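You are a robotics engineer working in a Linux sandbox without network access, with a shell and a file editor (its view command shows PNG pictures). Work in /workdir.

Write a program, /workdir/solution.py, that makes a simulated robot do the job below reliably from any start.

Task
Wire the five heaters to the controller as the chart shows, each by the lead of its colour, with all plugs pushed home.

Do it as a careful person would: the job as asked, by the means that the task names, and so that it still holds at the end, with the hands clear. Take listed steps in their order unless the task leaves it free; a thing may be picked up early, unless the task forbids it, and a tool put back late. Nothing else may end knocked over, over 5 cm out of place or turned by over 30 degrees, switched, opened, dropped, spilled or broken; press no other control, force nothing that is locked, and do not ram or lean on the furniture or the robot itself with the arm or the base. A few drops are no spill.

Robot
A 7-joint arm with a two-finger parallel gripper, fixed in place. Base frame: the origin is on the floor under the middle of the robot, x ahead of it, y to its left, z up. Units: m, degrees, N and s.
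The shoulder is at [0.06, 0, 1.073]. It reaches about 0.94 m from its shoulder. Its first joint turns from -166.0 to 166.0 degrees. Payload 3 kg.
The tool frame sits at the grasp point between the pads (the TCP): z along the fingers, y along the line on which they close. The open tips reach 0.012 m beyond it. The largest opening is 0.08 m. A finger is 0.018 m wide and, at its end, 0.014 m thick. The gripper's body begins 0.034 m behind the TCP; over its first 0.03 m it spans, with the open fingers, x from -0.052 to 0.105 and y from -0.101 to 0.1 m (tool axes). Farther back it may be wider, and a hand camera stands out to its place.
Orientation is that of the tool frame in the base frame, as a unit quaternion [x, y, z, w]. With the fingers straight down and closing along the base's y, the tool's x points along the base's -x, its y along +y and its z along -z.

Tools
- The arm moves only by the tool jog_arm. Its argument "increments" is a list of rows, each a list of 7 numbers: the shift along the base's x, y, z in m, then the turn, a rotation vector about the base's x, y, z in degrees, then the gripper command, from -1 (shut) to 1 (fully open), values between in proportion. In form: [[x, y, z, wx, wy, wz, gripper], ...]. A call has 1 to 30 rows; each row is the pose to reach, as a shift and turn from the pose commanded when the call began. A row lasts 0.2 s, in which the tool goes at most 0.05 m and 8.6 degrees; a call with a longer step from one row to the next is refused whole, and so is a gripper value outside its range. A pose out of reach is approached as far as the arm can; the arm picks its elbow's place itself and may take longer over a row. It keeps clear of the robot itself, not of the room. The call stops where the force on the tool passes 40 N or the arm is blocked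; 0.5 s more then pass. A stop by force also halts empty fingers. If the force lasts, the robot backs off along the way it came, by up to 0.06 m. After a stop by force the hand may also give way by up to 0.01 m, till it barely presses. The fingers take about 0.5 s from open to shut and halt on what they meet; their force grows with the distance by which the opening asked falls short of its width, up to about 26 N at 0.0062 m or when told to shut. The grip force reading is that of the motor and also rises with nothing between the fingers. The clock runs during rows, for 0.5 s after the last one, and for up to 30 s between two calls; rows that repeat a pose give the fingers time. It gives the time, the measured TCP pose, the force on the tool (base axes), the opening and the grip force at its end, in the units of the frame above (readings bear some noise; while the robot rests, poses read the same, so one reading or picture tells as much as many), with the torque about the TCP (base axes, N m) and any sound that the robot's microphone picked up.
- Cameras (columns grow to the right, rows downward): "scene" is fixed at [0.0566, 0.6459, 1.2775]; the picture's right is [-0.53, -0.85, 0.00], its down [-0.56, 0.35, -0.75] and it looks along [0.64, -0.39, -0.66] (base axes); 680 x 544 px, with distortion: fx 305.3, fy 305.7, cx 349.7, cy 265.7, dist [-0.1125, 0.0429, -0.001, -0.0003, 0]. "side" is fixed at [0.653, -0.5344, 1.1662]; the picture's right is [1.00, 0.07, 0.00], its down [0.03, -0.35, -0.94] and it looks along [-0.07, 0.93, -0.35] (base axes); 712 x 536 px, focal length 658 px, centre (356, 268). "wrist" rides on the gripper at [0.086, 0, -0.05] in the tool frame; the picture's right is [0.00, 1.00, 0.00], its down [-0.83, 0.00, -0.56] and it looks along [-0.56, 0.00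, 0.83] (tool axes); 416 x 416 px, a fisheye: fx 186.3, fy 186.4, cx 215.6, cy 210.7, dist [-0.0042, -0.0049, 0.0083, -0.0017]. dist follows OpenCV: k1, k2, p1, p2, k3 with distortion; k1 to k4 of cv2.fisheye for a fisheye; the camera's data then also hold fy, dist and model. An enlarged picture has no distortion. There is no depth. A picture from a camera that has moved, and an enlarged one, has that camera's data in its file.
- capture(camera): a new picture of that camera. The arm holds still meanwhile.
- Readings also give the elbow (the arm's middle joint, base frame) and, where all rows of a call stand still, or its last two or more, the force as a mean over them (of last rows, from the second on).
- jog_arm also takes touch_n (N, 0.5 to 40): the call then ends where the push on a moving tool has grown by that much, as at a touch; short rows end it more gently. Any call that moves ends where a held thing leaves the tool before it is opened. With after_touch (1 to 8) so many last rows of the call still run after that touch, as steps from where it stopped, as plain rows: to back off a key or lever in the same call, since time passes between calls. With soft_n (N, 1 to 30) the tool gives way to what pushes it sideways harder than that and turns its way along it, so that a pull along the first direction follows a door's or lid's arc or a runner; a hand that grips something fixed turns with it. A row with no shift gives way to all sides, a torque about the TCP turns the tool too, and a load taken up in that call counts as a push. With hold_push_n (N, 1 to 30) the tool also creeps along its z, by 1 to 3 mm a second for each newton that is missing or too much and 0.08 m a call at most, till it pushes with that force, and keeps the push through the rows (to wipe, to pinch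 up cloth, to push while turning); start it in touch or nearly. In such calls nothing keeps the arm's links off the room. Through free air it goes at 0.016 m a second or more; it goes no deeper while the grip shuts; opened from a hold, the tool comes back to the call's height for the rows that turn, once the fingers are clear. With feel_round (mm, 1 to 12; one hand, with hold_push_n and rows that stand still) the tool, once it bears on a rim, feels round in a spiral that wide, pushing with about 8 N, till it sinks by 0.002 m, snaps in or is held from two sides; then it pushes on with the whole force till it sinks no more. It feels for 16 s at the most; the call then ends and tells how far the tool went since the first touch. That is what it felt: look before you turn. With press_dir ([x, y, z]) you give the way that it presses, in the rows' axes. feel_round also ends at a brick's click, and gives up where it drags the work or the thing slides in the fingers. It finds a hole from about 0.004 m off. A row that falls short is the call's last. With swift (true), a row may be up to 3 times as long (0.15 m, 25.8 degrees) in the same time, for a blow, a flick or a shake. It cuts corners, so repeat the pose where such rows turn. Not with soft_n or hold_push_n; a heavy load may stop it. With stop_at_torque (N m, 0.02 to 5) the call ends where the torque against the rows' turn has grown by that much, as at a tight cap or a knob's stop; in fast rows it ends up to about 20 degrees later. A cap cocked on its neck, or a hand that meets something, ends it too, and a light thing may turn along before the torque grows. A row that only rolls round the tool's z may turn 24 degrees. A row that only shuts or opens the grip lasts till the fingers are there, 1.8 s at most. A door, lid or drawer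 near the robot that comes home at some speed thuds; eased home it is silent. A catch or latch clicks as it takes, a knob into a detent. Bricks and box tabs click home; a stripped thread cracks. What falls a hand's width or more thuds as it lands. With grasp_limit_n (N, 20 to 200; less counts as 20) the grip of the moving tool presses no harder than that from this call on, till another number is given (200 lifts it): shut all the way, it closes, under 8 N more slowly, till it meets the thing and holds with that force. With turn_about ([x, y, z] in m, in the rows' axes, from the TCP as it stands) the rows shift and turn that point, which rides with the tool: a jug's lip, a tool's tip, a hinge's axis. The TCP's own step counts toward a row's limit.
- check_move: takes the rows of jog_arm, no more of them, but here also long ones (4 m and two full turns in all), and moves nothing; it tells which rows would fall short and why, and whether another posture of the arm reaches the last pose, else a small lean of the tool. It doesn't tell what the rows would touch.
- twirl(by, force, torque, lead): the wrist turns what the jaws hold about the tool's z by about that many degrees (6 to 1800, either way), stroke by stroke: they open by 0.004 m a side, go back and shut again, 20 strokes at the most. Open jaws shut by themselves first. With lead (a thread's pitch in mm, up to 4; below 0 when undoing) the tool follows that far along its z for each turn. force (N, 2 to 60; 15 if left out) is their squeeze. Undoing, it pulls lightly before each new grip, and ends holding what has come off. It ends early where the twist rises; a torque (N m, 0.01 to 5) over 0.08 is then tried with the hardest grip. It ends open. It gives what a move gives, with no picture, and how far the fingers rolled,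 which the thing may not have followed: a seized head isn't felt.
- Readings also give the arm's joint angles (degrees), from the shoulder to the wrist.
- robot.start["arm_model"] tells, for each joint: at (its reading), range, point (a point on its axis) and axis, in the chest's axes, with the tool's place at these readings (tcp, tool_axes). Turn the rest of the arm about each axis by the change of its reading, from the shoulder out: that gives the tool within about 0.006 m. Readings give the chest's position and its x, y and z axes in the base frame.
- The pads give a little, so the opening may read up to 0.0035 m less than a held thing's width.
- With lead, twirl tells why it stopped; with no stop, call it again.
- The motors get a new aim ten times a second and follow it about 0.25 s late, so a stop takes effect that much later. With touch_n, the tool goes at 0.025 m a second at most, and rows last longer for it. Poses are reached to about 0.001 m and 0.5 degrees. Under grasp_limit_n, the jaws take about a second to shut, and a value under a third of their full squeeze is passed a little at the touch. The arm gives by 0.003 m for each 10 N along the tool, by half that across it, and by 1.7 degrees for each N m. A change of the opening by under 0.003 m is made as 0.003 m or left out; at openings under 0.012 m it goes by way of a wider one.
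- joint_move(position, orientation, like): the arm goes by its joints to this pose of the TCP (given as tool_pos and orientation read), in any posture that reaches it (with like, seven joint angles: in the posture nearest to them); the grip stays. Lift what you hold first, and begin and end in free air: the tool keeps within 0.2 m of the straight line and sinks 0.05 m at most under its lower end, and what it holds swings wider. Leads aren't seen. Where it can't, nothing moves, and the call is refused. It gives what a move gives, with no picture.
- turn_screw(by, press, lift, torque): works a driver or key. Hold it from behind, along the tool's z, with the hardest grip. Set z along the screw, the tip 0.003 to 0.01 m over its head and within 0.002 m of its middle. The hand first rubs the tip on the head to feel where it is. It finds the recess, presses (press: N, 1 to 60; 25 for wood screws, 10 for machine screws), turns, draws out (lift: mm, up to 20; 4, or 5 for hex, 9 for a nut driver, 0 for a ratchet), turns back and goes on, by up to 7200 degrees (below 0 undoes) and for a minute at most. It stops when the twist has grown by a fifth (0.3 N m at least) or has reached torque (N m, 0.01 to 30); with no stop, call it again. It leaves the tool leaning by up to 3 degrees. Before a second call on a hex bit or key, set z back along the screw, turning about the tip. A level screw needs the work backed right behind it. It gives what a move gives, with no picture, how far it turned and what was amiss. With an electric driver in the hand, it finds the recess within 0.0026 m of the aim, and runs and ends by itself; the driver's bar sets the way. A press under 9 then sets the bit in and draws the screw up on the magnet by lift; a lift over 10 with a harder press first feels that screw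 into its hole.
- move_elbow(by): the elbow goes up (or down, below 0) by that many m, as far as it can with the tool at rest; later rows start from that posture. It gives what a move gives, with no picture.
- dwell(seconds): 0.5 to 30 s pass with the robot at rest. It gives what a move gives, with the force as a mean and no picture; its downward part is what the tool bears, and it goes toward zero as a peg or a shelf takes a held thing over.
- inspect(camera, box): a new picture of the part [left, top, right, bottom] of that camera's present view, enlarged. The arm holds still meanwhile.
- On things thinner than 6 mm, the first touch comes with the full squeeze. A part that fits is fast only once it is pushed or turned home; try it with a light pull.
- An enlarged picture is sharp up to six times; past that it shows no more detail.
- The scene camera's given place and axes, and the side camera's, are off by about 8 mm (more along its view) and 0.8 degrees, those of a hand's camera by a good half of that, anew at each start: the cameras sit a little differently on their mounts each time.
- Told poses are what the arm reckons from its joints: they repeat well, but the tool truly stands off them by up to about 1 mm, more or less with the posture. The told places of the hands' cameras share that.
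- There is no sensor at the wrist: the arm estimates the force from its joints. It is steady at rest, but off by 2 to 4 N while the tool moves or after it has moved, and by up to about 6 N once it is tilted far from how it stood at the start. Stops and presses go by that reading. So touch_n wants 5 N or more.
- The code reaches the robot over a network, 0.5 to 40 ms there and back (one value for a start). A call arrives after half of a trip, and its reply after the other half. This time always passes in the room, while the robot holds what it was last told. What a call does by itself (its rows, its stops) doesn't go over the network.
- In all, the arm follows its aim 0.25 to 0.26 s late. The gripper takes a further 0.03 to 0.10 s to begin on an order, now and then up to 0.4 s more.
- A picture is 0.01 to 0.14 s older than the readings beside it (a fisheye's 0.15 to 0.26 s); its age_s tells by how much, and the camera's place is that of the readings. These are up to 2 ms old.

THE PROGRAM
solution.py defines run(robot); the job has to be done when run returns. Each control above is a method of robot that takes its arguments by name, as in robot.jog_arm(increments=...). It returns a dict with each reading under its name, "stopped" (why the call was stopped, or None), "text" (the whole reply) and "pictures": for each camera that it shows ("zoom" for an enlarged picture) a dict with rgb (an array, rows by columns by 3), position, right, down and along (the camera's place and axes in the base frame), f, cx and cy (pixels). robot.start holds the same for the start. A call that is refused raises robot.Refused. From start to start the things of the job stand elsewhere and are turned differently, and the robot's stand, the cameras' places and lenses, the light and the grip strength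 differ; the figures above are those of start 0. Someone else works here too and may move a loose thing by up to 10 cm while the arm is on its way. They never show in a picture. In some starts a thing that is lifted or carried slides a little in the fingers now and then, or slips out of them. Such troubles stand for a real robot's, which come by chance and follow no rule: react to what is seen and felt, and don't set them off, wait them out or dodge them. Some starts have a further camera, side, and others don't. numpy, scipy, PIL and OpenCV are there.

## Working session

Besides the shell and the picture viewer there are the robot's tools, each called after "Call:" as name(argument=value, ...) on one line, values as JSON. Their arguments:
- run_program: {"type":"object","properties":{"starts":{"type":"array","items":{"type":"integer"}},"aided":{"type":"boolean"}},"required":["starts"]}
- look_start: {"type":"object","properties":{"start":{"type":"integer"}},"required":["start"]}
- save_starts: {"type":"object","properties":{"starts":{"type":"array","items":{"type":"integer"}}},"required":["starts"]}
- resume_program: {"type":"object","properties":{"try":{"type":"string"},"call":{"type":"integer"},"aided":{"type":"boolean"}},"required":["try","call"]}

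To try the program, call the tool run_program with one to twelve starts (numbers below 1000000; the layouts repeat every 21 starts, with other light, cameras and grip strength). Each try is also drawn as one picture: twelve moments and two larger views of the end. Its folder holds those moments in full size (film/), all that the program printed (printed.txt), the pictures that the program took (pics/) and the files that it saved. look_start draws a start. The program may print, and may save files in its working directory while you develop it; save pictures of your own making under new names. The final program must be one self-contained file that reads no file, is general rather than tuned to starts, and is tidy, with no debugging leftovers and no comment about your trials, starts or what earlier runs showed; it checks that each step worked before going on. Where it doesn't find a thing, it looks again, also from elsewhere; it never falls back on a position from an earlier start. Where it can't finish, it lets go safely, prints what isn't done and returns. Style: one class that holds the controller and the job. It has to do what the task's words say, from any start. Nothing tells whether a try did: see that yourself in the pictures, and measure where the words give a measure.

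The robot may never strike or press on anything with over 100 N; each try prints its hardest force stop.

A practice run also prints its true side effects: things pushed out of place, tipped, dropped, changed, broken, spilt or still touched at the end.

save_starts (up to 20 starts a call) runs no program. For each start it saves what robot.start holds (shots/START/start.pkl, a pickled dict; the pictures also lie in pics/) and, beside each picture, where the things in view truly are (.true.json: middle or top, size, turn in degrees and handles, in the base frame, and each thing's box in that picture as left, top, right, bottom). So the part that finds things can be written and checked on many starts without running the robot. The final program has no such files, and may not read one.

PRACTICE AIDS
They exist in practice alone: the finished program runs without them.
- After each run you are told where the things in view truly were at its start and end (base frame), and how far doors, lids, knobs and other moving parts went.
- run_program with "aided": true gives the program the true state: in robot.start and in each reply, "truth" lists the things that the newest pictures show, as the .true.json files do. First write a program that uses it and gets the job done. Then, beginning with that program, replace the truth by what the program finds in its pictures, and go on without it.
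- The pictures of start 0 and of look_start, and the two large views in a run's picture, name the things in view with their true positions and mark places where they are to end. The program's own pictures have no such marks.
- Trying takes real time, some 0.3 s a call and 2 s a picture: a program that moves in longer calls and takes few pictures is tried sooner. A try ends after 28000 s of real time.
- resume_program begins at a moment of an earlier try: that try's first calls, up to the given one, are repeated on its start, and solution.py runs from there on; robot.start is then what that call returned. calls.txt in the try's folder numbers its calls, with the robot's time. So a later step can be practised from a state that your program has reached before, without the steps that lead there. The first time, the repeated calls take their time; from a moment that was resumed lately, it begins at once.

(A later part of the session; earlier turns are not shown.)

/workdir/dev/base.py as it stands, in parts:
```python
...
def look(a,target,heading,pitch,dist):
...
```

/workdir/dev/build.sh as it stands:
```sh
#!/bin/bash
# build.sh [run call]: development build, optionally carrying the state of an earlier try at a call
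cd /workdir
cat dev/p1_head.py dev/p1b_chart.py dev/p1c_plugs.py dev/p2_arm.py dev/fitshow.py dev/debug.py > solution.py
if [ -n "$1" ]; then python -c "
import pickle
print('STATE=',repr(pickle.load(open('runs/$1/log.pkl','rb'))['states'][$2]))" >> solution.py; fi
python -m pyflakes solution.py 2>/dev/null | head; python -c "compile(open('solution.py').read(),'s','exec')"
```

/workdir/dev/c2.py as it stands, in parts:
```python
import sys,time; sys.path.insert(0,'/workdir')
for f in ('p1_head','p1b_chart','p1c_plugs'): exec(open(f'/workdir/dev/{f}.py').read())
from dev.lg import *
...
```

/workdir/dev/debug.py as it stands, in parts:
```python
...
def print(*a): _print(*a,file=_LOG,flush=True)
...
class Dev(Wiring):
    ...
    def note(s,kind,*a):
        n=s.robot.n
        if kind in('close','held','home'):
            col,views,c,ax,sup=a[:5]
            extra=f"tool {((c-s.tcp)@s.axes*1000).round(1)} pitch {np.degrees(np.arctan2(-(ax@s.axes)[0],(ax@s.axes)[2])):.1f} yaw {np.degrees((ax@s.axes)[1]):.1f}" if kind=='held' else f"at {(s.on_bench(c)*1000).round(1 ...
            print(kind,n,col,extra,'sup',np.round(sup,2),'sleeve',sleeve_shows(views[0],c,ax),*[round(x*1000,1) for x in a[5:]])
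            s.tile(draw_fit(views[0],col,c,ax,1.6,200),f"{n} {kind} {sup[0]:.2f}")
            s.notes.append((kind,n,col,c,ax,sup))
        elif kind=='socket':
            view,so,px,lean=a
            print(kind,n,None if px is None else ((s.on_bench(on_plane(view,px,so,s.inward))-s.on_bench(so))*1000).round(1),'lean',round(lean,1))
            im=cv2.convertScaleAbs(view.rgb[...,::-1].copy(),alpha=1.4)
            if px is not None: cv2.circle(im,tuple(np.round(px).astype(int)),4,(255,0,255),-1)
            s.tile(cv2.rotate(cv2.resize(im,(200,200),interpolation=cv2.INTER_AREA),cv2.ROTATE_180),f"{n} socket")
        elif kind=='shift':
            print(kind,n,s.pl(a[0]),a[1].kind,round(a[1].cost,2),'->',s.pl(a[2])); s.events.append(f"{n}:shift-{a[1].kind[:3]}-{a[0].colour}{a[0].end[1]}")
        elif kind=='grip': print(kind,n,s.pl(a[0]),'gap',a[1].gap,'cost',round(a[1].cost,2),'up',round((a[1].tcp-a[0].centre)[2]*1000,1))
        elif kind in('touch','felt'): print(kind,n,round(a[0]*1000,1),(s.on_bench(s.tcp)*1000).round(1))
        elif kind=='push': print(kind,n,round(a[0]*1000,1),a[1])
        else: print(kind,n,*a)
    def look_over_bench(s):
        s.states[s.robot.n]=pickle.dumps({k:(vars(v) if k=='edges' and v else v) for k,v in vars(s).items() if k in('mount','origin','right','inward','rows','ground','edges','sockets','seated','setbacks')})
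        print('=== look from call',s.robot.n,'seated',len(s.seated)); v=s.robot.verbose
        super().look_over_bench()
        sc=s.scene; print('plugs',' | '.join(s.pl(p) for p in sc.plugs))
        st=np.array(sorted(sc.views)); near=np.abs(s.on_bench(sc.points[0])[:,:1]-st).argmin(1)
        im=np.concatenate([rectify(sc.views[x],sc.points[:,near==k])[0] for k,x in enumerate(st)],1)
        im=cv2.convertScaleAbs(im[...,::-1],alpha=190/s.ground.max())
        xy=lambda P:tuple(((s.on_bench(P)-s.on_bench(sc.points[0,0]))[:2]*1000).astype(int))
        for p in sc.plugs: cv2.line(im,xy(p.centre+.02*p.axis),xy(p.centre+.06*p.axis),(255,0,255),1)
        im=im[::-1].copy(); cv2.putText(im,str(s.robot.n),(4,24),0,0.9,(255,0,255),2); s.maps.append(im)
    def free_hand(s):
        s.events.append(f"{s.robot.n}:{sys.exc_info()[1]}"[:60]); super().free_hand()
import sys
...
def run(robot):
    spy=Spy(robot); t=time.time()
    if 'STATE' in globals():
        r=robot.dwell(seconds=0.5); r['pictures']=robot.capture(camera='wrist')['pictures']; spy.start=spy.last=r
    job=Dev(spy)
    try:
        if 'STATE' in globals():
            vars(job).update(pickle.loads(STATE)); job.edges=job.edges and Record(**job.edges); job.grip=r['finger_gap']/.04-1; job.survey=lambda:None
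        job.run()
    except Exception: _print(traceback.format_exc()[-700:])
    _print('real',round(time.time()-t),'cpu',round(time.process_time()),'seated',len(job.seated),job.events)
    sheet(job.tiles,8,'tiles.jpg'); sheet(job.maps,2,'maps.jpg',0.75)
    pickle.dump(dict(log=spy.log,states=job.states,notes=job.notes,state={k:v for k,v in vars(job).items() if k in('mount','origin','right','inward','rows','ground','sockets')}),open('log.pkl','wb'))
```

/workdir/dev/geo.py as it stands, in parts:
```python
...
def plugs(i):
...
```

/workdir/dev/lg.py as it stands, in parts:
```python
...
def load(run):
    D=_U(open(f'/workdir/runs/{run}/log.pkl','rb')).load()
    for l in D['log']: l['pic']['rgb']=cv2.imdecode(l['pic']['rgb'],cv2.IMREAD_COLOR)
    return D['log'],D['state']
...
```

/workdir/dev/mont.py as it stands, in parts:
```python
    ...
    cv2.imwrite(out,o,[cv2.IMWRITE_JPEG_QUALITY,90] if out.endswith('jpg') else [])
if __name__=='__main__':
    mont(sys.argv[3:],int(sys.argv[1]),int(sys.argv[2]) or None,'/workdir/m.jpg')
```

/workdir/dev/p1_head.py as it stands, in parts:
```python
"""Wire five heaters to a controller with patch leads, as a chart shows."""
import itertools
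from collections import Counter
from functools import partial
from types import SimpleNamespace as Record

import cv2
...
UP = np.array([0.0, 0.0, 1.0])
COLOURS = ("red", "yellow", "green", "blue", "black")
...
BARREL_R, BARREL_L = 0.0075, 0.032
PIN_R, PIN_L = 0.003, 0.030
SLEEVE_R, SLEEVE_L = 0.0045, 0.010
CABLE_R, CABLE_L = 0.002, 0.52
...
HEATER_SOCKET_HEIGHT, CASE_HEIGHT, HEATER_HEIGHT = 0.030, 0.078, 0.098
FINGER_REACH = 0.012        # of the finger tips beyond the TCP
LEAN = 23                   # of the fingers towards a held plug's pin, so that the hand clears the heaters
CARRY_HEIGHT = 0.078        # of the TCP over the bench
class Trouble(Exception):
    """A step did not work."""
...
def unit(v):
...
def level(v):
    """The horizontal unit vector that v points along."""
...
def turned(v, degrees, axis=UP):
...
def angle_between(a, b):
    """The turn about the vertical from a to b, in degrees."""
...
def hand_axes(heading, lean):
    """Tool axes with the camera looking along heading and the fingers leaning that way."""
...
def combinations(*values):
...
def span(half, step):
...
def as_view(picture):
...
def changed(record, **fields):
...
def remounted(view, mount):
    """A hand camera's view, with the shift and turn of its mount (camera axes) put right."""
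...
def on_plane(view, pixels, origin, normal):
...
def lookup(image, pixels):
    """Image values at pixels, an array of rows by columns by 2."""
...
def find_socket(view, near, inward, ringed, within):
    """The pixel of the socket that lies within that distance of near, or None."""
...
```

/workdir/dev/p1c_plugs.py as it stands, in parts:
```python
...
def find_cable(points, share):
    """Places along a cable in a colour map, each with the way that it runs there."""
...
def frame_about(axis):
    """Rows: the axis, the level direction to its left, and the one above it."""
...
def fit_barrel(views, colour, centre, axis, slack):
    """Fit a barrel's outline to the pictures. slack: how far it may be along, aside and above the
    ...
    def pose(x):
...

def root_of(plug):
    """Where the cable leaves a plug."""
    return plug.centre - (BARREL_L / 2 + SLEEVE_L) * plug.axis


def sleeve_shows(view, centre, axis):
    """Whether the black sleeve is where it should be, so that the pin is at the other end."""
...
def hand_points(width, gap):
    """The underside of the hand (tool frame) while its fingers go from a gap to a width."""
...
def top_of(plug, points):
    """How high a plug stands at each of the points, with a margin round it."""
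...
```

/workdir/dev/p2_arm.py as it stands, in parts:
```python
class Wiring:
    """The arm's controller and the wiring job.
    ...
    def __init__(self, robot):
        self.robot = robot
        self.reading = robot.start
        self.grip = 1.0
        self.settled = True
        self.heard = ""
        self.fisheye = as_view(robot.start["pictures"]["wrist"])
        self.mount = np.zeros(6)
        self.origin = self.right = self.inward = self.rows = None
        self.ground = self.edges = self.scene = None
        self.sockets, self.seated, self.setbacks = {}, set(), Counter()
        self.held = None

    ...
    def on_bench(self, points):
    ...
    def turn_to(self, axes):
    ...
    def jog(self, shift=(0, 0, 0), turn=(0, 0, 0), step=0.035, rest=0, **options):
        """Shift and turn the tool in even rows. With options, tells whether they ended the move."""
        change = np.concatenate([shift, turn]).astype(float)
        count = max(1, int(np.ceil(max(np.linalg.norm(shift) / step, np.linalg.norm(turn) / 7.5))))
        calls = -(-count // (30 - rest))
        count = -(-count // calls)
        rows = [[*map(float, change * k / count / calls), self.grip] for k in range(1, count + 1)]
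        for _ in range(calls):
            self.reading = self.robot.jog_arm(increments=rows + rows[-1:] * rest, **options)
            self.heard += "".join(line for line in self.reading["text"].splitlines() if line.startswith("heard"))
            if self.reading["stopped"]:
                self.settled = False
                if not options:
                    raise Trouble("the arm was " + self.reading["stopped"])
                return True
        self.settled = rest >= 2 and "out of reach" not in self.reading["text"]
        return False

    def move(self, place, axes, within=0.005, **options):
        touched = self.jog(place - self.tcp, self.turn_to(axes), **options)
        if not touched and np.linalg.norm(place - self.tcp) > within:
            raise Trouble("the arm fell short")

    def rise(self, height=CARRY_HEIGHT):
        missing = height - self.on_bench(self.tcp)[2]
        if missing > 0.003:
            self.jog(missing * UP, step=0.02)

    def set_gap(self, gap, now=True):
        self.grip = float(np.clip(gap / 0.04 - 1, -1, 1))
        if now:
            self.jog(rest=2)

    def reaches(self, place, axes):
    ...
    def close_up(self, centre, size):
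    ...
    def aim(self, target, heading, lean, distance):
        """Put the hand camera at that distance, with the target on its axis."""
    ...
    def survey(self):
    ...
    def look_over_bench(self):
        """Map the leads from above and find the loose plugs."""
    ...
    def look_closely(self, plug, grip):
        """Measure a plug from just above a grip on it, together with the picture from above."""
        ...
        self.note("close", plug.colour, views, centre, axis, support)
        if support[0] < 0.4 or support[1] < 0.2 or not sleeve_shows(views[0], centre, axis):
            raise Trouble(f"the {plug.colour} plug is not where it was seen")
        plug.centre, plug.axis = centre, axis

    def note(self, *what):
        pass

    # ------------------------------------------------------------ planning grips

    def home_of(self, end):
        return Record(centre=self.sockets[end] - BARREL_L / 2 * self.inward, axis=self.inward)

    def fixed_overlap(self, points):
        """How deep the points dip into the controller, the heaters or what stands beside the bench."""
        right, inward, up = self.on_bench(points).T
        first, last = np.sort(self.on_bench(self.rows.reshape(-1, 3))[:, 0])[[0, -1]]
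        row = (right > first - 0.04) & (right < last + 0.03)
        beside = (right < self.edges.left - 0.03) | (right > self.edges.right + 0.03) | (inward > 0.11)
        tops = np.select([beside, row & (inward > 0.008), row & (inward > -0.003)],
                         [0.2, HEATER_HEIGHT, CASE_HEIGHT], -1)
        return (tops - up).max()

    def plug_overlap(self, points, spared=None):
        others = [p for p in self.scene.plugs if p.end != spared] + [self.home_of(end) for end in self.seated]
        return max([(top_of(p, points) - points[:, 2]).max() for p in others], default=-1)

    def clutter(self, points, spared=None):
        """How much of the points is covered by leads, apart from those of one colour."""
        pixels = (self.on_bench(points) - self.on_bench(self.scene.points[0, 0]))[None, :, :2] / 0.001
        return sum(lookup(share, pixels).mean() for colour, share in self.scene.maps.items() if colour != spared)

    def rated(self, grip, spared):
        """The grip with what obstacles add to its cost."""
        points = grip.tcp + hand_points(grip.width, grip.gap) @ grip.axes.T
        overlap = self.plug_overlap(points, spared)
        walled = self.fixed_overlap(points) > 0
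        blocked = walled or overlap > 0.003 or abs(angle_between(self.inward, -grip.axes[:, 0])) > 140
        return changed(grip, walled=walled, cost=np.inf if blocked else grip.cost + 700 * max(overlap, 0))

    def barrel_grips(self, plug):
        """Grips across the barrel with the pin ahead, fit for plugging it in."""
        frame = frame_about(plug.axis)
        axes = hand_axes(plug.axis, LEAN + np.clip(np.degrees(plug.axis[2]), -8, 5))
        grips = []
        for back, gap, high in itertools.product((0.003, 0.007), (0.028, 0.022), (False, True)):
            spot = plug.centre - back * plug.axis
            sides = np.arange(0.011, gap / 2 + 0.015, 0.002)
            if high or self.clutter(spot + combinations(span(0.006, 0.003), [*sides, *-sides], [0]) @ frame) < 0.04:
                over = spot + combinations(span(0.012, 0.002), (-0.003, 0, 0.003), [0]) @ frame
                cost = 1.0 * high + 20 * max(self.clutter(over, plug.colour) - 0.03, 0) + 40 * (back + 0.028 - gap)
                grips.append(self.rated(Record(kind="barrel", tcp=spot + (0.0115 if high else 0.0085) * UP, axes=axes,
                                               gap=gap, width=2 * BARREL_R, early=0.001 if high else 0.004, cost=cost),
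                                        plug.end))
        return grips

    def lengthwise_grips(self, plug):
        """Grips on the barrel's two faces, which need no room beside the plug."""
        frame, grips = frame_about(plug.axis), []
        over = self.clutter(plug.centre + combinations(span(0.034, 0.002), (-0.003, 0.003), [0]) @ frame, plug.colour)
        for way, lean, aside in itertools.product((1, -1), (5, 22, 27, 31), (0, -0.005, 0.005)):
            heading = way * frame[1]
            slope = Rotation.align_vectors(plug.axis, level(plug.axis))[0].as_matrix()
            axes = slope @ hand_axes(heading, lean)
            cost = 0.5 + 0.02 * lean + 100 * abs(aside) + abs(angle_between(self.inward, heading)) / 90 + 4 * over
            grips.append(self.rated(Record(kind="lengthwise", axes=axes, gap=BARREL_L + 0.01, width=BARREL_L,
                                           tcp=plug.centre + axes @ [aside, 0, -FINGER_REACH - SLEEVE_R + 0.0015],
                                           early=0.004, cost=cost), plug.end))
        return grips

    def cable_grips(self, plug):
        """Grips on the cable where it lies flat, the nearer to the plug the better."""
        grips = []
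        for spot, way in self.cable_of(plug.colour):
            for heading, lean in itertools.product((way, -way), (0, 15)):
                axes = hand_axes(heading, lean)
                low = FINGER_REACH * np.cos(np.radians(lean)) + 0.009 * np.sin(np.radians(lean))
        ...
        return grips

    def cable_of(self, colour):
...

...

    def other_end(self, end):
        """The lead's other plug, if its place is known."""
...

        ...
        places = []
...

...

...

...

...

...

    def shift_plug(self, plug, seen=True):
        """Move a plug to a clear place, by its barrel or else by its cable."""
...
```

View /workdir/m.jpg

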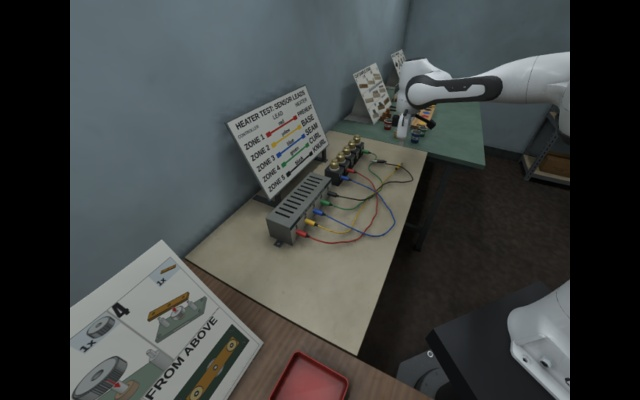

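```bash
cd /workdir; cp dev/p2_arm.py dev/p2_arm_v1.py; python - <<'E'
s=open('dev/p2_arm.py').read()

# ---- moving
a=s.index('    def move(self'); b=s.index('    def set_gap')
s=s[:a]+'''    def move(self, place, axes, within=0.005, **options):
        """Go to a pose. While a lead is held, a pull on it ends the move."""
        guard = {"touch_n": 14} if self.held is not None and "touch_n" not in options else {}
        if self.jog(place - self.tcp, self.turn_to(axes), **options, **guard):
            if guard:
                raise Trouble("the lead was caught or lost on the way")
        elif np.linalg.norm(place - self.tcp) > within:
            raise Trouble("the arm fell short")

    def rise(self):
        missing = CARRY_HEIGHT - self.on_bench(self.tcp)[2]
        if missing > 0.005:
            self.move(self.tcp + missing * UP, self.axes, within=0.02, step=0.02)

'''+s[b:]

a=s.index('    # ------------------------------------------------------------ planning grips')
s=s[:a]+'''    # ------------------------------------------------------------ planning grips

    def home_of(self, end):
        return Record(colour=end[0], end=end, centre=self.sockets[end] - BARREL_L / 2 * self.inward, axis=self.inward)

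    def plug_of(self, end):
        """That end's plug, or None if it is loose and was not seen."""
        if end in self.seated:
            return self.home_of(end)
        return next((plug for plug in self.scene.plugs if plug.end == end), None)

    def fixed_overlap(self, points):
        """How deep the points dip into the controller, the heaters or what stands beside the bench."""
        right, inward, up = self.on_bench(points).T
        first, last = np.sort(self.on_bench(self.rows.reshape(-1, 3))[:, 0])[[0, -1]]
        row = (right > first - 0.04) & (right < last + 0.03)
        beside = (right < self.edges.left - 0.03) | (right > self.edges.right + 0.03) | (inward > 0.11)
        tops = np.select([beside, row & (inward > 0.008), row & (inward > -0.002)],
                         [0.2, HEATER_HEIGHT, CASE_HEIGHT], -1)
        return (tops - up).max()

    def plug_overlap(self, points, spared=None):
        others = [p for p in self.scene.plugs if p.end != spared] + [self.home_of(end) for end in self.seated]
        return max([(top_of(p, points) - points[:, 2]).max() for p in others], default=-1)

    def cover(self, points, colour):
        """How much of the points is covered by the lead of that colour."""
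        pixels = (self.on_bench(points) - self.on_bench(self.scene.points[0, 0]))[None, :, :2] / 0.001
        return lookup(self.scene.maps[colour], pixels).mean()

    def clutter(self, points, spared=None):
        return sum(self.cover(points, colour) for colour in COLOURS if colour != spared)

    def rated(self, grip, spared):
        """The grip with what obstacles add to its cost."""
        points = grip.tcp + hand_points(grip.width, grip.gap) @ grip.axes.T
        overlap = self.plug_overlap(points, spared)
        blocked = (overlap > 0.003 or self.fixed_overlap(points) > 0
                   or abs(angle_between(self.inward, -grip.axes[:, 0])) > 140)
        return changed(grip, cost=np.inf if blocked else grip.cost + 700 * max(overlap, 0))

    def barrel_grips(self, plug):
        """Grips across the barrel with the pin ahead, fit for plugging it in."""
        frame, grips = frame_about(plug.axis), []
        axes = hand_axes(plug.axis, LEAN + np.clip(np.degrees(plug.axis[2]), -8, 5))
        for back, gap, high in itertools.product((0.003, 0.007), (0.028, 0.022), (False, True)):
            spot = plug.centre - back * plug.axis
            sides = np.arange(0.011, gap / 2 + 0.015, 0.002)
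            if high or self.clutter(spot + combinations(span(0.006, 0.003), [*sides, *-sides], [0]) @ frame) < 0.04:
                over = spot + combinations(span(0.012, 0.002), (-0.003, 0, 0.003), [0]) @ frame
                cost = 1.0 * high + 20 * max(self.clutter(over, plug.colour) - 0.03, 0) + 40 * (back + 0.028 - gap)
                grips.append(self.rated(Record(kind="barrel", tcp=spot + (0.0115 if high else 0.0085) * UP, axes=axes,
                                               gap=gap, width=2 * BARREL_R, deeper=0, early=0.002 if high else 0.004,
                                               cost=cost), plug.end))
        return grips

    def lengthwise_grips(self, plug):
        """Grips on the barrel's two faces, which need no room beside the plug."""
        frame, grips = frame_about(plug.axis), []
        over = self.clutter(plug.centre + combinations(span(0.034, 0.002), (-0.003, 0.003), [0]) @ frame, plug.colour)
        slope = Rotation.align_vectors(plug.axis, level(plug.axis))[0].as_matrix()
        deeper = max(self.on_bench(plug.centre)[2] - BARREL_R, 0)
        for way, lean, aside, skew in itertools.product((1, -1), (5, 22, 27, 32), (0, -0.004, 0.004, 0.008), (0, -9, 9)):
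            heading = turned(way * frame[1], skew)
            axes = slope @ hand_axes(heading, lean)
            cost = (0.5 + 0.02 * lean + 100 * abs(aside) + 0.07 * abs(skew) + 4 * over
                    + abs(angle_between(self.inward, heading)) / 90)
            grips.append(self.rated(Record(kind="lengthwise", axes=axes, gap=BARREL_L + 0.01, width=BARREL_L,
                                           tcp=plug.centre + axes @ [aside, 0, -FINGER_REACH - SLEEVE_R + 0.0015],
                                           deeper=deeper, early=0.004, cost=cost), plug.end))
        return grips

    def cable_grips(self, plug):
        """Grips on the cable where it lies flat, the nearer to the plug the better."""
        grips = []
        for spot, way in self.cable_of(plug.colour):
            near = spot + combinations(span(0.009, 0.003), span(0.021, 0.003), [0]) @ frame_about(way)
            cost = 2.5 + 15 * np.linalg.norm(spot - plug.centre) + 30 * self.clutter(near, plug.colour)
            cost += sum(2 for earlier in self.tried if np.linalg.norm(earlier - spot) < 0.02)
            for heading, lean in itertools.product((way, -way), (0, 15)):
                low = FINGER_REACH * np.cos(np.radians(lean)) + 0.009 * np.sin(np.radians(lean))
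                turn = abs(angle_between(self.inward, heading))
                grips.append(self.rated(Record(kind="cable", tcp=spot + (low - BARREL_R + 0.001) * UP, gap=0.02,
                                               axes=hand_axes(heading, lean), width=2 * CABLE_R, deeper=0.002,
                                               early=0.006, cost=cost + 0.02 * lean + turn / 180), None))
        return grips

    def cable_of(self, colour):
        raised = [self.sockets[end] for end in self.seated if end[0] == colour]
        return [(spot, way) for spot, way in find_cable(self.scene.points, self.scene.maps[colour])
                if all(np.linalg.norm(spot - socket) > 0.13 for socket in raised)
                and self.on_bench(spot)[1] > self.edges.front + 0.015]

    def best_of(self, grips):
        """The cheapest grip that the arm can reach, or None."""
        usable = sorted((grip for grip in grips if np.isfinite(grip.cost)), key=lambda grip: grip.cost)
        return next((grip for grip in usable[:30] if self.reaches(grip.tcp, grip.axes)), None)

    def outwards(self, end, point):
        """How far a point lies beyond that end's socket, counted away from the other row."""
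        return (point - self.sockets[end]) @ self.right * np.sign((self.rows[end[1], 2] - self.rows.mean((0, 1))) @ self.right)

    def nuisance(self, plug, mate):
        """What a loose plug in that place, and its cable, would cost the other loose plugs."""
        cost = 0
        for other in self.scene.plugs:
            if other.colour != plug.colour:
                along, aside, _ = np.abs(frame_about(other.axis) @ (plug.centre - other.centre))
                cost += 1.5 * (along < 0.055 and aside < 0.04)
                if mate is not None:
                    cable = root_of(plug) + np.arange(0, 0.2, 0.01)[:, None] * unit(mate.centre - plug.centre)
                    cost += 1.5 * (np.linalg.norm(cable - other.centre, axis=1).min() < 0.025)
        return cost

    def resting_place(self, plug):
        """A clear place near a plug from which it can be taken by its barrel."""
        start, mate = self.on_bench(plug.centre), self.plug_of(other_end(plug.end))
        towards = angle_between(plug.axis, self.inward)
        reach = np.linalg.norm(self.rows[..., :2], axis=-1).max() - 0.04
        body = combinations(np.arange(-0.04, 0.05, 0.005), span(0.01, 0.005), [-BARREL_R])
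        places = []
        for right, inward, turn in combinations(start[0] + span(0.24, 0.02),
                                                np.arange(-0.135, self.edges.front + 0.05, -0.01), (0, 20, 60)):
            centre = self.place(right, inward, BARREL_R)
            distance = np.linalg.norm(centre - plug.centre)
            if (distance < 0.03 or turn > abs(towards) or np.linalg.norm(centre[:2]) > reach
                    or not self.edges.left + 0.06 < right < self.edges.right - 0.06):
                continue
            there = changed(plug, centre=centre, axis=turned(level(plug.axis), turn * np.sign(towards)))
            under = centre + body @ frame_about(there.axis)
            cost = (6 * distance + 0.01 * turn + 0.03 * max(abs(towards) - turn - 100, 0)
                    + 6 * self.clutter(under, plug.colour) + 5 * (self.plug_overlap(under, plug.end) > 0)
                    + self.nuisance(there, mate))
            if plug.end not in self.next_ends():
                cost += 100 * max(0.01 - self.outwards(plug.end, centre), 0)
            if mate is not None:
                before, after = (np.linalg.norm(root_of(p) - root_of(mate)) for p in (plug, there))
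                cost += 300 * max(after - CABLE_L + 0.025, 0) if mate.end in self.seated else 10 * abs(after - before)
            places.append((cost, there))
        best, best_cost = None, np.inf
        for cost, there in sorted(places, key=lambda place: place[0]):
            if cost < best_cost:
                cost += min(grip.cost for grip in self.barrel_grips(there))
                if cost < best_cost:
                    best, best_cost = there, cost
        if best is None:
            raise Trouble("there is no clear place on the bench")
        return best

    # ------------------------------------------------------------ handling plugs

    def holds(self, width):
        return width - 0.0035 < self.reading["finger_gap"] < width + 0.001

    def take(self, grip):
        """Come down on a grip and shut the fingers."""
        self.set_gap(grip.gap, now=False)
        self.move(grip.tcp + 0.024 * UP, grip.axes, step=0.015)
        self.move(grip.tcp - grip.deeper * UP, grip.axes, within=0.015, step=0.003, touch_n=6)
        if self.tcp[2] > grip.tcp[2] + grip.early:
            raise Trouble("something is under the fingers")
        self.set_gap(0)
        self.held = changed(grip, tcp=self.tcp, axes=self.axes)
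        if not self.holds(grip.width):
            self.let_go()
            raise Trouble("the fingers did not take hold")

    def check_hold(self):
        if not self.holds(self.held.width):
            raise Trouble("the lead slipped in the fingers")

    def let_go(self):
        gap, self.held = self.held.gap, None
        self.set_gap(gap)

    def carry(self, place, axes):
        """Lift what is held and bring it over that pose of the TCP."""
        self.rise()
        self.move(np.append(place[:2], self.tcp[2]), axes, within=0.02, step=0.02)

    def lay_down(self, height):
        """Sink to that height, or until something is touched, and let go."""
        self.jog(min(height - self.tcp[2], 0) * UP, step=0.004, touch_n=6)
        self.let_go()

    def refined(self, plug, grip):
        """The best grip of the same kind after a close look at the plug."""
        self.look_closely(plug, grip)
        grip = self.best_of(self.barrel_grips(plug) if grip.kind == "barrel" else self.lengthwise_grips(plug))
        if grip is None:
            raise Trouble(f"there is no grip on the {plug.colour} plug")
        return grip

    def shift_plug(self, plug, grip):
        """Move a plug to a clear place."""
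        if grip.kind == "cable":
            self.tried.append(np.append(grip.tcp[:2], self.origin[2] + BARREL_R))
            self.move(grip.tcp + 0.075 * UP, grip.axes)
        else:
            grip = self.refined(plug, grip)
        there = self.resting_place(plug)
        self.note("shift", plug, grip, there)
        self.take(grip)
        turn = Rotation.from_rotvec(angle_between(plug.axis, there.axis) * UP, degrees=True).as_matrix()
        place = there.centre + turn @ (self.held.tcp - plug.centre)
        self.carry(place, turn @ self.held.axes)
        self.lay_down(place[2])
        self.get_clear(CARRY_HEIGHT)

    def measure_held(self, plug, socket):
        """The held plug's middle and axis in the tool frame, seen against the bench top."""
        self.rise()
        above = self.place(self.on_bench(0.9 * socket + 0.1 * self.rows.mean((0, 1)))[0], -0.145, CARRY_HEIGHT)
        self.move(above, hand_axes(self.inward, -5), within=0.06, step=0.02)
        self.check_hold()
        carried = self.axes @ self.held.axes.T
        centre, axis = self.tcp + carried @ (plug.centre - self.held.tcp), carried @ plug.axis
        view = self.close_up(centre, 0.02)
        fits = [fit_barrel([view], plug.colour, centre + along * axis, turned(axis, tilt, self.axes[:, 1]),
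                           (0.004, 0.001, 0.003, 0.03, 0.15)) for along, tilt in combinations((0, -0.006, 0.006), (0, -12, 12))]
        centre, axis, (support,) = max(fits, key=lambda fit: fit[2][0])
        self.note("held", plug.colour, [view], centre, axis, [support])
        if support < 0.3 or not sleeve_shows(view, centre, axis):
            raise Trouble(f"the {plug.colour} plug does not sit right in the fingers")
        return (centre - self.tcp) @ self.axes, axis @ self.axes

    def enter(self, plug):
        """Bring the pin into its socket as far as it goes lightly; gives its tip in the tool frame."""
        socket = self.sockets[plug.end]
        centre, axis = self.measure_held(plug, socket)
        tip = centre + (BARREL_L / 2 + PIN_L) * axis
        axes = hand_axes(self.inward, LEAN)
        axes = Rotation.align_vectors(self.inward, axes @ axis)[0].as_matrix() @ axes
        lean = np.degrees(np.arcsin(axes[:, 2] @ self.inward))
        if not LEAN - 6 < lean < LEAN + 12 or centre @ axis < -0.006:
            raise Trouble(f"the {plug.colour} plug sits askew in the fingers")
        self.move(socket - 0.035 * self.inward - 0.007 * UP - axes @ tip, axes, step=0.02, rest=2)
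        view = self.close_up(socket, 0.02)
        pixel = find_socket(view, socket, self.inward, False, 0.004)
        self.note("socket", view, socket, pixel, lean)
        if pixel is not None:
            socket = on_plane(view, pixel, socket, self.inward)
        self.move(socket - 0.012 * self.inward - axes @ tip, axes, step=0.01)
        self.check_hold()
        self.move(socket - 0.006 * self.inward - axes @ tip, axes, step=0.004)
        self.move(socket + 0.01 * self.inward - axes @ tip, axes, step=0.002, touch_n=6)
        self.note("touch", self.depth(tip))
        self.jog(rest=2, hold_push_n=8, feel_round=4, press_dir=[float(x) for x in self.inward])
        self.note("felt", self.depth(tip))
        return tip

    def depth(self, tip):
        return self.on_bench(self.tcp + self.axes @ tip)[1]

    def push_home(self, tip):
        """Push a started plug in as far as it goes; tells whether it snapped home."""
        for force in (26, 30, 34):
            if not self.heard["snap"] and self.holds(2 * BARREL_R):
                self.jog((PIN_L + 0.013 - self.depth(tip)) * self.inward, step=0.0015, touch_n=force)
                self.note("push", self.depth(tip), self.heard["snap"])
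        return self.heard["snap"] > 0

    def leave_socket(self):
        self.let_go()
        self.jog(0.045 * UP - 0.03 * self.inward, step=0.015)

    def back_out(self):
        """Draw a held plug clear of the sockets."""
        _, inward, up = self.on_bench(self.tcp)
        if self.held.kind == "barrel" and inward > -0.08 and 0.025 < up < CARRY_HEIGHT - 0.02:
            self.jog(-(inward + 0.085) * self.inward, step=0.006, touch_n=38)

    def plug_in(self, plug, grip):
        grip = self.refined(plug, grip)
        self.note("grip", plug, grip)
        self.take(grip)
        for _ in range(3):
            self.heard["snap"] = 0
            tip = self.enter(plug)
            if self.depth(tip) > 0.015 and self.push_home(tip):
                self.seated.add(plug.end)
                return self.leave_socket()
            self.back_out()
        raise Trouble(f"the {plug.colour} plug did not go home")

    def press_again(self, plug):
        """Take a plug that has backed out of its socket a little, and push it home."""
        axes = hand_axes(self.inward, LEAN)
        grip = Record(kind="barrel", tcp=plug.centre - 0.003 * self.inward + 0.0085 * UP, axes=axes, gap=0.028,
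                      width=2 * BARREL_R, deeper=0, early=0.004)
        self.set_gap(grip.gap, now=False)
        self.move(grip.tcp + 0.05 * UP - 0.02 * self.inward, axes)
        self.take(grip)
        self.heard["snap"] = 0
        self.push_home((plug.centre + (BARREL_L / 2 + PIN_L) * self.inward - self.tcp) @ self.axes)
        self.leave_socket()

    def get_clear(self, height):
        """Lift the empty hand. Where a lead hangs on it, sink again and step aside."""
        for aside in (0.02, -0.04, 0.05, -0.06, 0):
            start = self.tcp
            if not self.jog(max(height - self.on_bench(start)[2], 0.001) * UP, step=0.01, touch_n=9):
                return
            self.jog(start - self.tcp, step=0.01, touch_n=6)
            self.jog(0.008 * UP + aside * self.axes[:, 1] * [1, 1, 0], step=0.01, touch_n=6)

    def free_hand(self):
        """Put what is held back where it was taken, as far as it goes there, and lift the hand."""
        if self.held is not None:
            with suppress(Trouble):
                self.back_out()
                if self.reading["finger_gap"] > 0.001:
                    self.carry(self.held.tcp, self.held.axes)
            self.lay_down(self.held.tcp[2] if self.reading["finger_gap"] > 0.001 else self.tcp[2])
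        self.get_clear(0.16)

    # ------------------------------------------------------------ the job

    def next_ends(self):
        """Each row is filled from the other row outwards, so that no plug has to pass over a plugged lead."""
        waiting = sorted(self.sockets.keys() - self.seated,
                         key=lambda end: abs((self.sockets[end] - self.rows.mean((0, 1))) @ self.right))
        return [end for k, end in enumerate(waiting) if all(earlier[1] != end[1] for earlier in waiting[:k])]

    def stand_in(self, end):
        """For a plug that is out of sight: the far end of what shows of its cable, or None."""
        cable = self.cable_of(end[0])
        if not cable:
            return None
        mate = self.plug_of(other_end(end)) or self.home_of(other_end(end))
        spot, way = max(cable, key=lambda c: np.linalg.norm(c[0] - mate.centre))
        way = way * np.sign(way @ (spot - mate.centre))
        return Record(colour=end[0], end=end, centre=spot + 0.06 * way, axis=way)

    def lies_on(self, other, plug):
        """Whether another loose plug, or the cable near it, is in the way of a plug."""
        around = plug.centre + combinations(span(0.03, 0.003), span(0.015, 0.003), [0]) @ frame_about(plug.axis)
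        distance = np.linalg.norm(other.centre - plug.centre)
        return distance < 0.075 or (distance < 0.3 and self.cover(around, other.colour) > 0.02)

    def options(self, end):
        """What would bring that end on: (cost, action, plug, kinds of grip)."""
        every = (self.barrel_grips, self.lengthwise_grips, self.cable_grips)
        plug = self.plug_of(end)
        if plug is None:
            plug = self.stand_in(end)
            return [] if plug is None else [(3, self.shift_plug, plug, [self.cable_grips])]
        others = [other for other in self.scene.plugs if other.colour != plug.colour]
        in_front = [other for other in others if other.end[1] == end[1] and self.outwards(end, other.centre) < 0.04]
        return [(7 * bool(in_front), self.plug_in, plug, [self.barrel_grips]),
                (1.5 + 7 * bool(in_front), self.shift_plug, plug, every),
                *((0.5, self.shift_plug, other, every) for other in in_front),
                *((4, self.shift_plug, other, every) for other in others if self.lies_on(other, plug))]

    def choose(self):
        """The cheapest thing to do next; what has been tried before costs more."""
        choices = []
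        for rank, end in enumerate(self.next_ends()):
            for cost, action, plug, kinds in self.options(end):
                for grips in (kind(plug) for kind in kinds):
                    if grips:
                        key = (action.__name__, plug.end, grips[0].kind)
                        choices.append((cost + 2 * rank + self.setbacks[key], key, action, plug, grips))
        best = None
        for cost, key, action, plug, grips in sorted(choices, key=lambda c: c[0] + min(g.cost for g in c[4])):
            limit = np.inf if best is None else best[0] - cost
            grip = self.best_of([grip for grip in grips if grip.cost < limit])
            if grip is not None:
                best = (cost + grip.cost, key, partial(action, plug, grip))
        if best is None:
            raise Trouble("no lead can be taken")
        return best[1:]

    def inspect_home(self, end):
        """The plug in that socket as the hand camera shows it, or None."""
        home = self.home_of(end)
        view = self.close_up(home.centre - 0.008 * self.inward, 0.035)
        centre, axis, (support,) = max((fit_barrel([view], end[0], home.centre - out * self.inward, home.axis,
                                                   (0.004, 0.0002, 1e-5, 0.002, 1e-4))
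                                        for out in (0, 0.007, 0.014)), key=lambda fit: fit[2][0])
        self.note("home", end[0], [view], centre, axis, [support], (centre - home.centre) @ self.inward)
        return changed(home, centre=centre) if support > 0.25 else None

    def check_row(self, side):
        """Look at a row's plugs: push home what has backed out, and count what is gone as loose."""
        missing, backed_out = {end for end in self.seated if end[1] == side}, []
        for lean, aside in ((-5, 0), (-15, 0.06), (-15, -0.06)):
            if missing:
                self.rise()
                self.set_gap(0.08, now=False)
                self.aim(self.rows[side, 2] - 0.02 * self.inward + aside * self.right, self.inward, lean, 0.23)
                found = [plug for plug in map(self.inspect_home, missing) if plug is not None]
                missing -= {plug.end for plug in found}
                backed_out += [p for p in found if (self.home_of(p.end).centre - p.centre) @ self.inward > 0.002]
        self.seated -= missing
        for plug in backed_out:
            self.press_again(plug)
        return not missing and not backed_out

    def step(self):
        """Do one piece of the job; tells whether all of it is done."""
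        if self.heard["pop"] or len(self.seated) == len(self.sockets):
            self.heard["pop"] = 0
            return all([self.check_row(1), self.check_row(0)]) and len(self.seated) == len(self.sockets)
        self.look_over_bench()
        key, action = self.choose()
        self.setbacks[key] += 3
        action()
        self.setbacks[key] -= 2
        return False

    def wire(self):
        for _ in range(60):
            try:
                if self.step():
                    return
            except Trouble as trouble:
                print(f"Trying again: {trouble}.")
                self.free_hand()
        raise Trouble("too many attempts failed")

    def run(self):
        self.survey()
        self.wire()
'''
s=s.replace('''        self.heard = ""
        self.fisheye''','''        self.heard = Counter()
        self.fisheye''')
s=s.replace('''            self.heard += "".join(line for line in self.reading["text"].splitlines() if line.startswith("heard"))
''','''            for line in self.reading["text"].splitlines():
                if line.startswith("heard"):
                    self.heard.update(re.findall("[a-z]+", line))
''')
s=s.replace("self.sockets, self.seated, self.setbacks = {}, set(), Counter()\n","self.sockets, self.seated = {}, set()\n        self.setbacks, self.tried = Counter(), []\n")
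open('dev/p2_arm.py','w').write(s)

s=open('dev/p1_head.py').read()
s=s.replace("import itertools\nfrom collections import Counter\n","import itertools\nimport re\nfrom collections import Counter\nfrom contextlib import suppress\n")
open('dev/p1_head.py','w').write(s)
s=open('dev/p1c_plugs.py').read()
s=s.replace('''def root_of(plug):''','''def other_end(end):
    return end[0], 1 - end[1]


def root_of(plug):''')
open('dev/p1c_plugs.py','w').write(s)
s=open('dev/debug.py').read()
s=s.replace("    def free_hand(s):","""    def choose(s):
        k,a=super().choose(); print('choose',k,'cost',round(a.args[1].cost,2),'next',s.next_ends()); return k,a
    def free_hand(s):""")
s=s.replace("'sockets','seated','setbacks')","'sockets','seated','setbacks','tried')")
s=s.replace("""f"{n}:shift-{a[1].kind[:3]}-{a[0].colour}{a[0].end[1]}")""","""f"{n}:{a[1].kind[:1].upper()}-{a[0].colour[:3]}{a[0].end[1]}")""")
s=s.replace("""{sys.exc_info()[1]}"[:60])""","""{sys.exc_info()[1]}"[:45].replace('the ',''))""")
s=s.replace("traceback.format_exc()[-700:]","traceback.format_exc()[-300:]")
open('dev/debug.py','w').write(s)
E
dev/build.sh
cat > dev/replay.py <<'E'
"""replay.py RUN CALL...: plan from the pictures of a logged look."""
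import sys,time,pickle; sys.path.insert(0,'/workdir')
for f in ('p1_head','p1b_chart','p1c_plugs','p2_arm'): exec(open(f'/workdir/dev/{f}.py').read())
from dev.lg import *
from dev.lg import _U
def replay(run,call,log=None):
    log=log or load(run)[0]; states=_U(open(f'/workdir/runs/{run}/log.pkl','rb')).load()['states']
    call=min(states,key=lambda c:abs(c-call))
    j=Wiring.__new__(Wiring); j.tried=[]; vars(j).update(pickle.loads(states[call])); j.edges=j.edges and Record(**j.edges)
    pics=[l for l in log if l['n']>call][:3]; it=iter(pics); j.reading=pics[0]
    j.rise=lambda:None; j.set_gap=lambda *a,**k:None; j.aim=lambda *a:None; j.reaches=lambda p,a:np.linalg.norm(p[:2])<.95
    j.enlarge=lambda p:remounted(as_view(next(it)['pic']),j.mount)
    j.look_over_bench(); return j
pl=lambda j,p:f"{p.colour}{p.end[1]} {(j.on_bench(p.centre)*1000).round().astype(int).tolist()} {angle_between(j.inward,p.axis):.0f}"
if __name__=='__main__':
    log=load(sys.argv[1])[0]
    for c in sys.argv[2:]:
        j=replay(sys.argv[1],int(c),log); t=time.time()
        print(c,' | '.join(pl(j,p) for p in j.scene.plugs))
        for e in j.next_ends():
            for cost,act,p,kinds in j.options(e): print('   ',e,cost,act.__name__,p.end,[round(min([g.cost for g in k(p)],default=99),2) for k in kinds])
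        k,a=j.choose(); print('  ->',k,round(a.args[1].cost,2),pl(j,j.resting_place(a.args[0])) if k[0]=='shift_plug' else '',round(time.time()-t,1),'s')
E
for r in 15 14 9 5; do python dev/replay.py 014_start$r 36; done
```

```text
36 red0 [-246, -94, 7] 80 | red1 [317, -185, 7] -100 | yellow0 [-188, -43, 7] 85 | yellow1 [370, -85, 7] -115 | green1 [525, -54, 7] -90 | green0 [-37, -11, 7] 80 | blue1 [509, -238, 7] -90 | blue0 [-61, -231, 7] 85 | black1 [519, -115, 7] -85 | black0 [-35, -50, 7] 65
    ('blue', 1) 0 plug_in ('blue', 1) [0.12]
    ('blue', 1) 1.5 shift_plug ('blue', 1) [0.12, np.float64(1.94), np.float64(4.28)]
    ('blue', 1) 4 shift_plug ('black', 1) [0.12, np.float64(0.66), np.float64(3.68)]
    ('black', 0) 0 plug_in ('black', 0) [inf]
    ('black', 0) 1.5 shift_plug ('black', 0) [inf, np.float64(1.22), np.float64(8.66)]
    ('black', 0) 4 shift_plug ('yellow', 0) [inf, np.float64(0.83), inf]
    ('black', 0) 4 shift_plug ('green', 0) [inf, np.float64(2.39), inf]
  -> ('plug_in', ('blue', 1), 'barrel') 0.12  1.6 s
36 red0 [-205, -189, 7] 90 | red1 [364, -191, 7] -90 | yellow0 [-195, -57, 7] 90 | yellow1 [371, -14, 7] -80 | green1 [528, -57, 7] -85 | green0 [-38, -44, 7] 75 | blue1 [479, -214, 7] -90 | blue0 [-88, -241, 7] 90 | black1 [529, -105, 7] -85 | black0 [-39, -129, 7] 90
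    ('blue', 1) 0 plug_in ('blue', 1) [0.12]
    ('blue', 1) 1.5 shift_plug ('blue', 1) [0.12, np.float64(1.42), np.float64(4.1)]
    ('blue', 1) 4 shift_plug ('black', 1) [0.12, np.float64(0.66), np.float64(3.52)]
    ('black', 0) 0 plug_in ('black', 0) [0.12]
    ('black', 0) 1.5 shift_plug ('black', 0) [0.12, np.float64(0.6), np.float64(3.59)]
  -> ('plug_in', ('blue', 1), 'barrel') 0.12  1.5 s
36 red0 [-241, -135, 7] 100 | red1 [315, -21, 7] -75 | yellow1 [378, -98, 7] -85 | yellow0 [-186, -80, 7] 95 | green0 [-44, -43, 7] 85 | green1 [522, -63, 7] -85 | blue1 [389, -273, 7] -120 | blue0 [-167, -237, 7] 90 | black1 [493, -203, 7] -95 | black0 [-75, -165, 7] 85
    ('blue', 1) 0 plug_in ('blue', 1) [0.12]
    ('blue', 1) 1.5 shift_plug ('blue', 1) [0.12, np.float64(1.36), np.float64(3.69)]
    ('blue', 1) 4 shift_plug ('black', 1) [0.12, np.float64(0.66), np.float64(3.61)]
    ('black', 0) 0 plug_in ('black', 0) [0.12]
    ('black', 0) 1.5 shift_plug ('black', 0) [0.12, np.float64(0.66), np.float64(3.6)]
  -> ('plug_in', ('blue', 1), 'barrel') 0.12  1.5 s
36 red0 [-195, -147, 7] 85 | red1 [372, -167, 7] -90 | yellow1 [437, -104, 7] -85 | yellow0 [-130, -109, 7] 90 | green1 [479, -22, 7] -85 | green0 [-88, -25, 7] 85 | blue0 [-65, -235, 7] 95 | blue1 [497, -181, 7] -90 | black1 [382, -209, 7] -80 | black0 [-186, -194, 7] 90
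    ('blue', 1) 0 plug_in ('blue', 1) [0.12]
    ('blue', 1) 1.5 shift_plug ('blue', 1) [0.12, np.float64(1.22), np.float64(4.75)]
    ('blue', 1) 4 shift_plug ('black', 1) [1.12, np.float64(0.71), np.float64(3.55)]
    ('black', 0) 0 plug_in ('black', 0) [0.12]
    ('black', 0) 1.5 shift_plug ('black', 0) [0.12, np.float64(0.6), np.float64(3.66)]
    ('black', 0) 4 shift_plug ('red', 0) [0.12, np.float64(0.84), np.float64(3.69)]
  -> ('plug_in', ('blue', 1), 'barrel') 0.12  1.6 s
```

```bash
cd /workdir; python - <<'E'
s=open('dev/p2_arm.py').read()
s=s.replace("around = plug.centre + combinations(span(0.03, 0.003), span(0.015, 0.003), [0]) @ frame_about(plug.axis)","around = plug.centre + combinations(0.009 + span(0.021, 0.003), span(0.015, 0.003), [0]) @ frame_about(plug.axis)")
s=s.replace("cost + 2 * rank + self.setbacks[key], key","cost + 2 * rank + 1.2 * self.attempts[key] ** 2, key")
s=s.replace('''        self.setbacks[key] += 3
        action()
        self.setbacks[key] -= 2
''','''        self.attempts[key] += 1
        action()
''')
s=s.replace("self.setbacks, self.tried","self.attempts, self.tried")
open('dev/p2_arm.py','w').write(s)
E
sed -i "s/'setbacks'/'attempts'/" dev/debug.py; sed -i 's/j.tried=\[\];/j.tried=[]; j.attempts=Counter();/' dev/replay.py; dev/build.sh
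```

```text
(no output)
```

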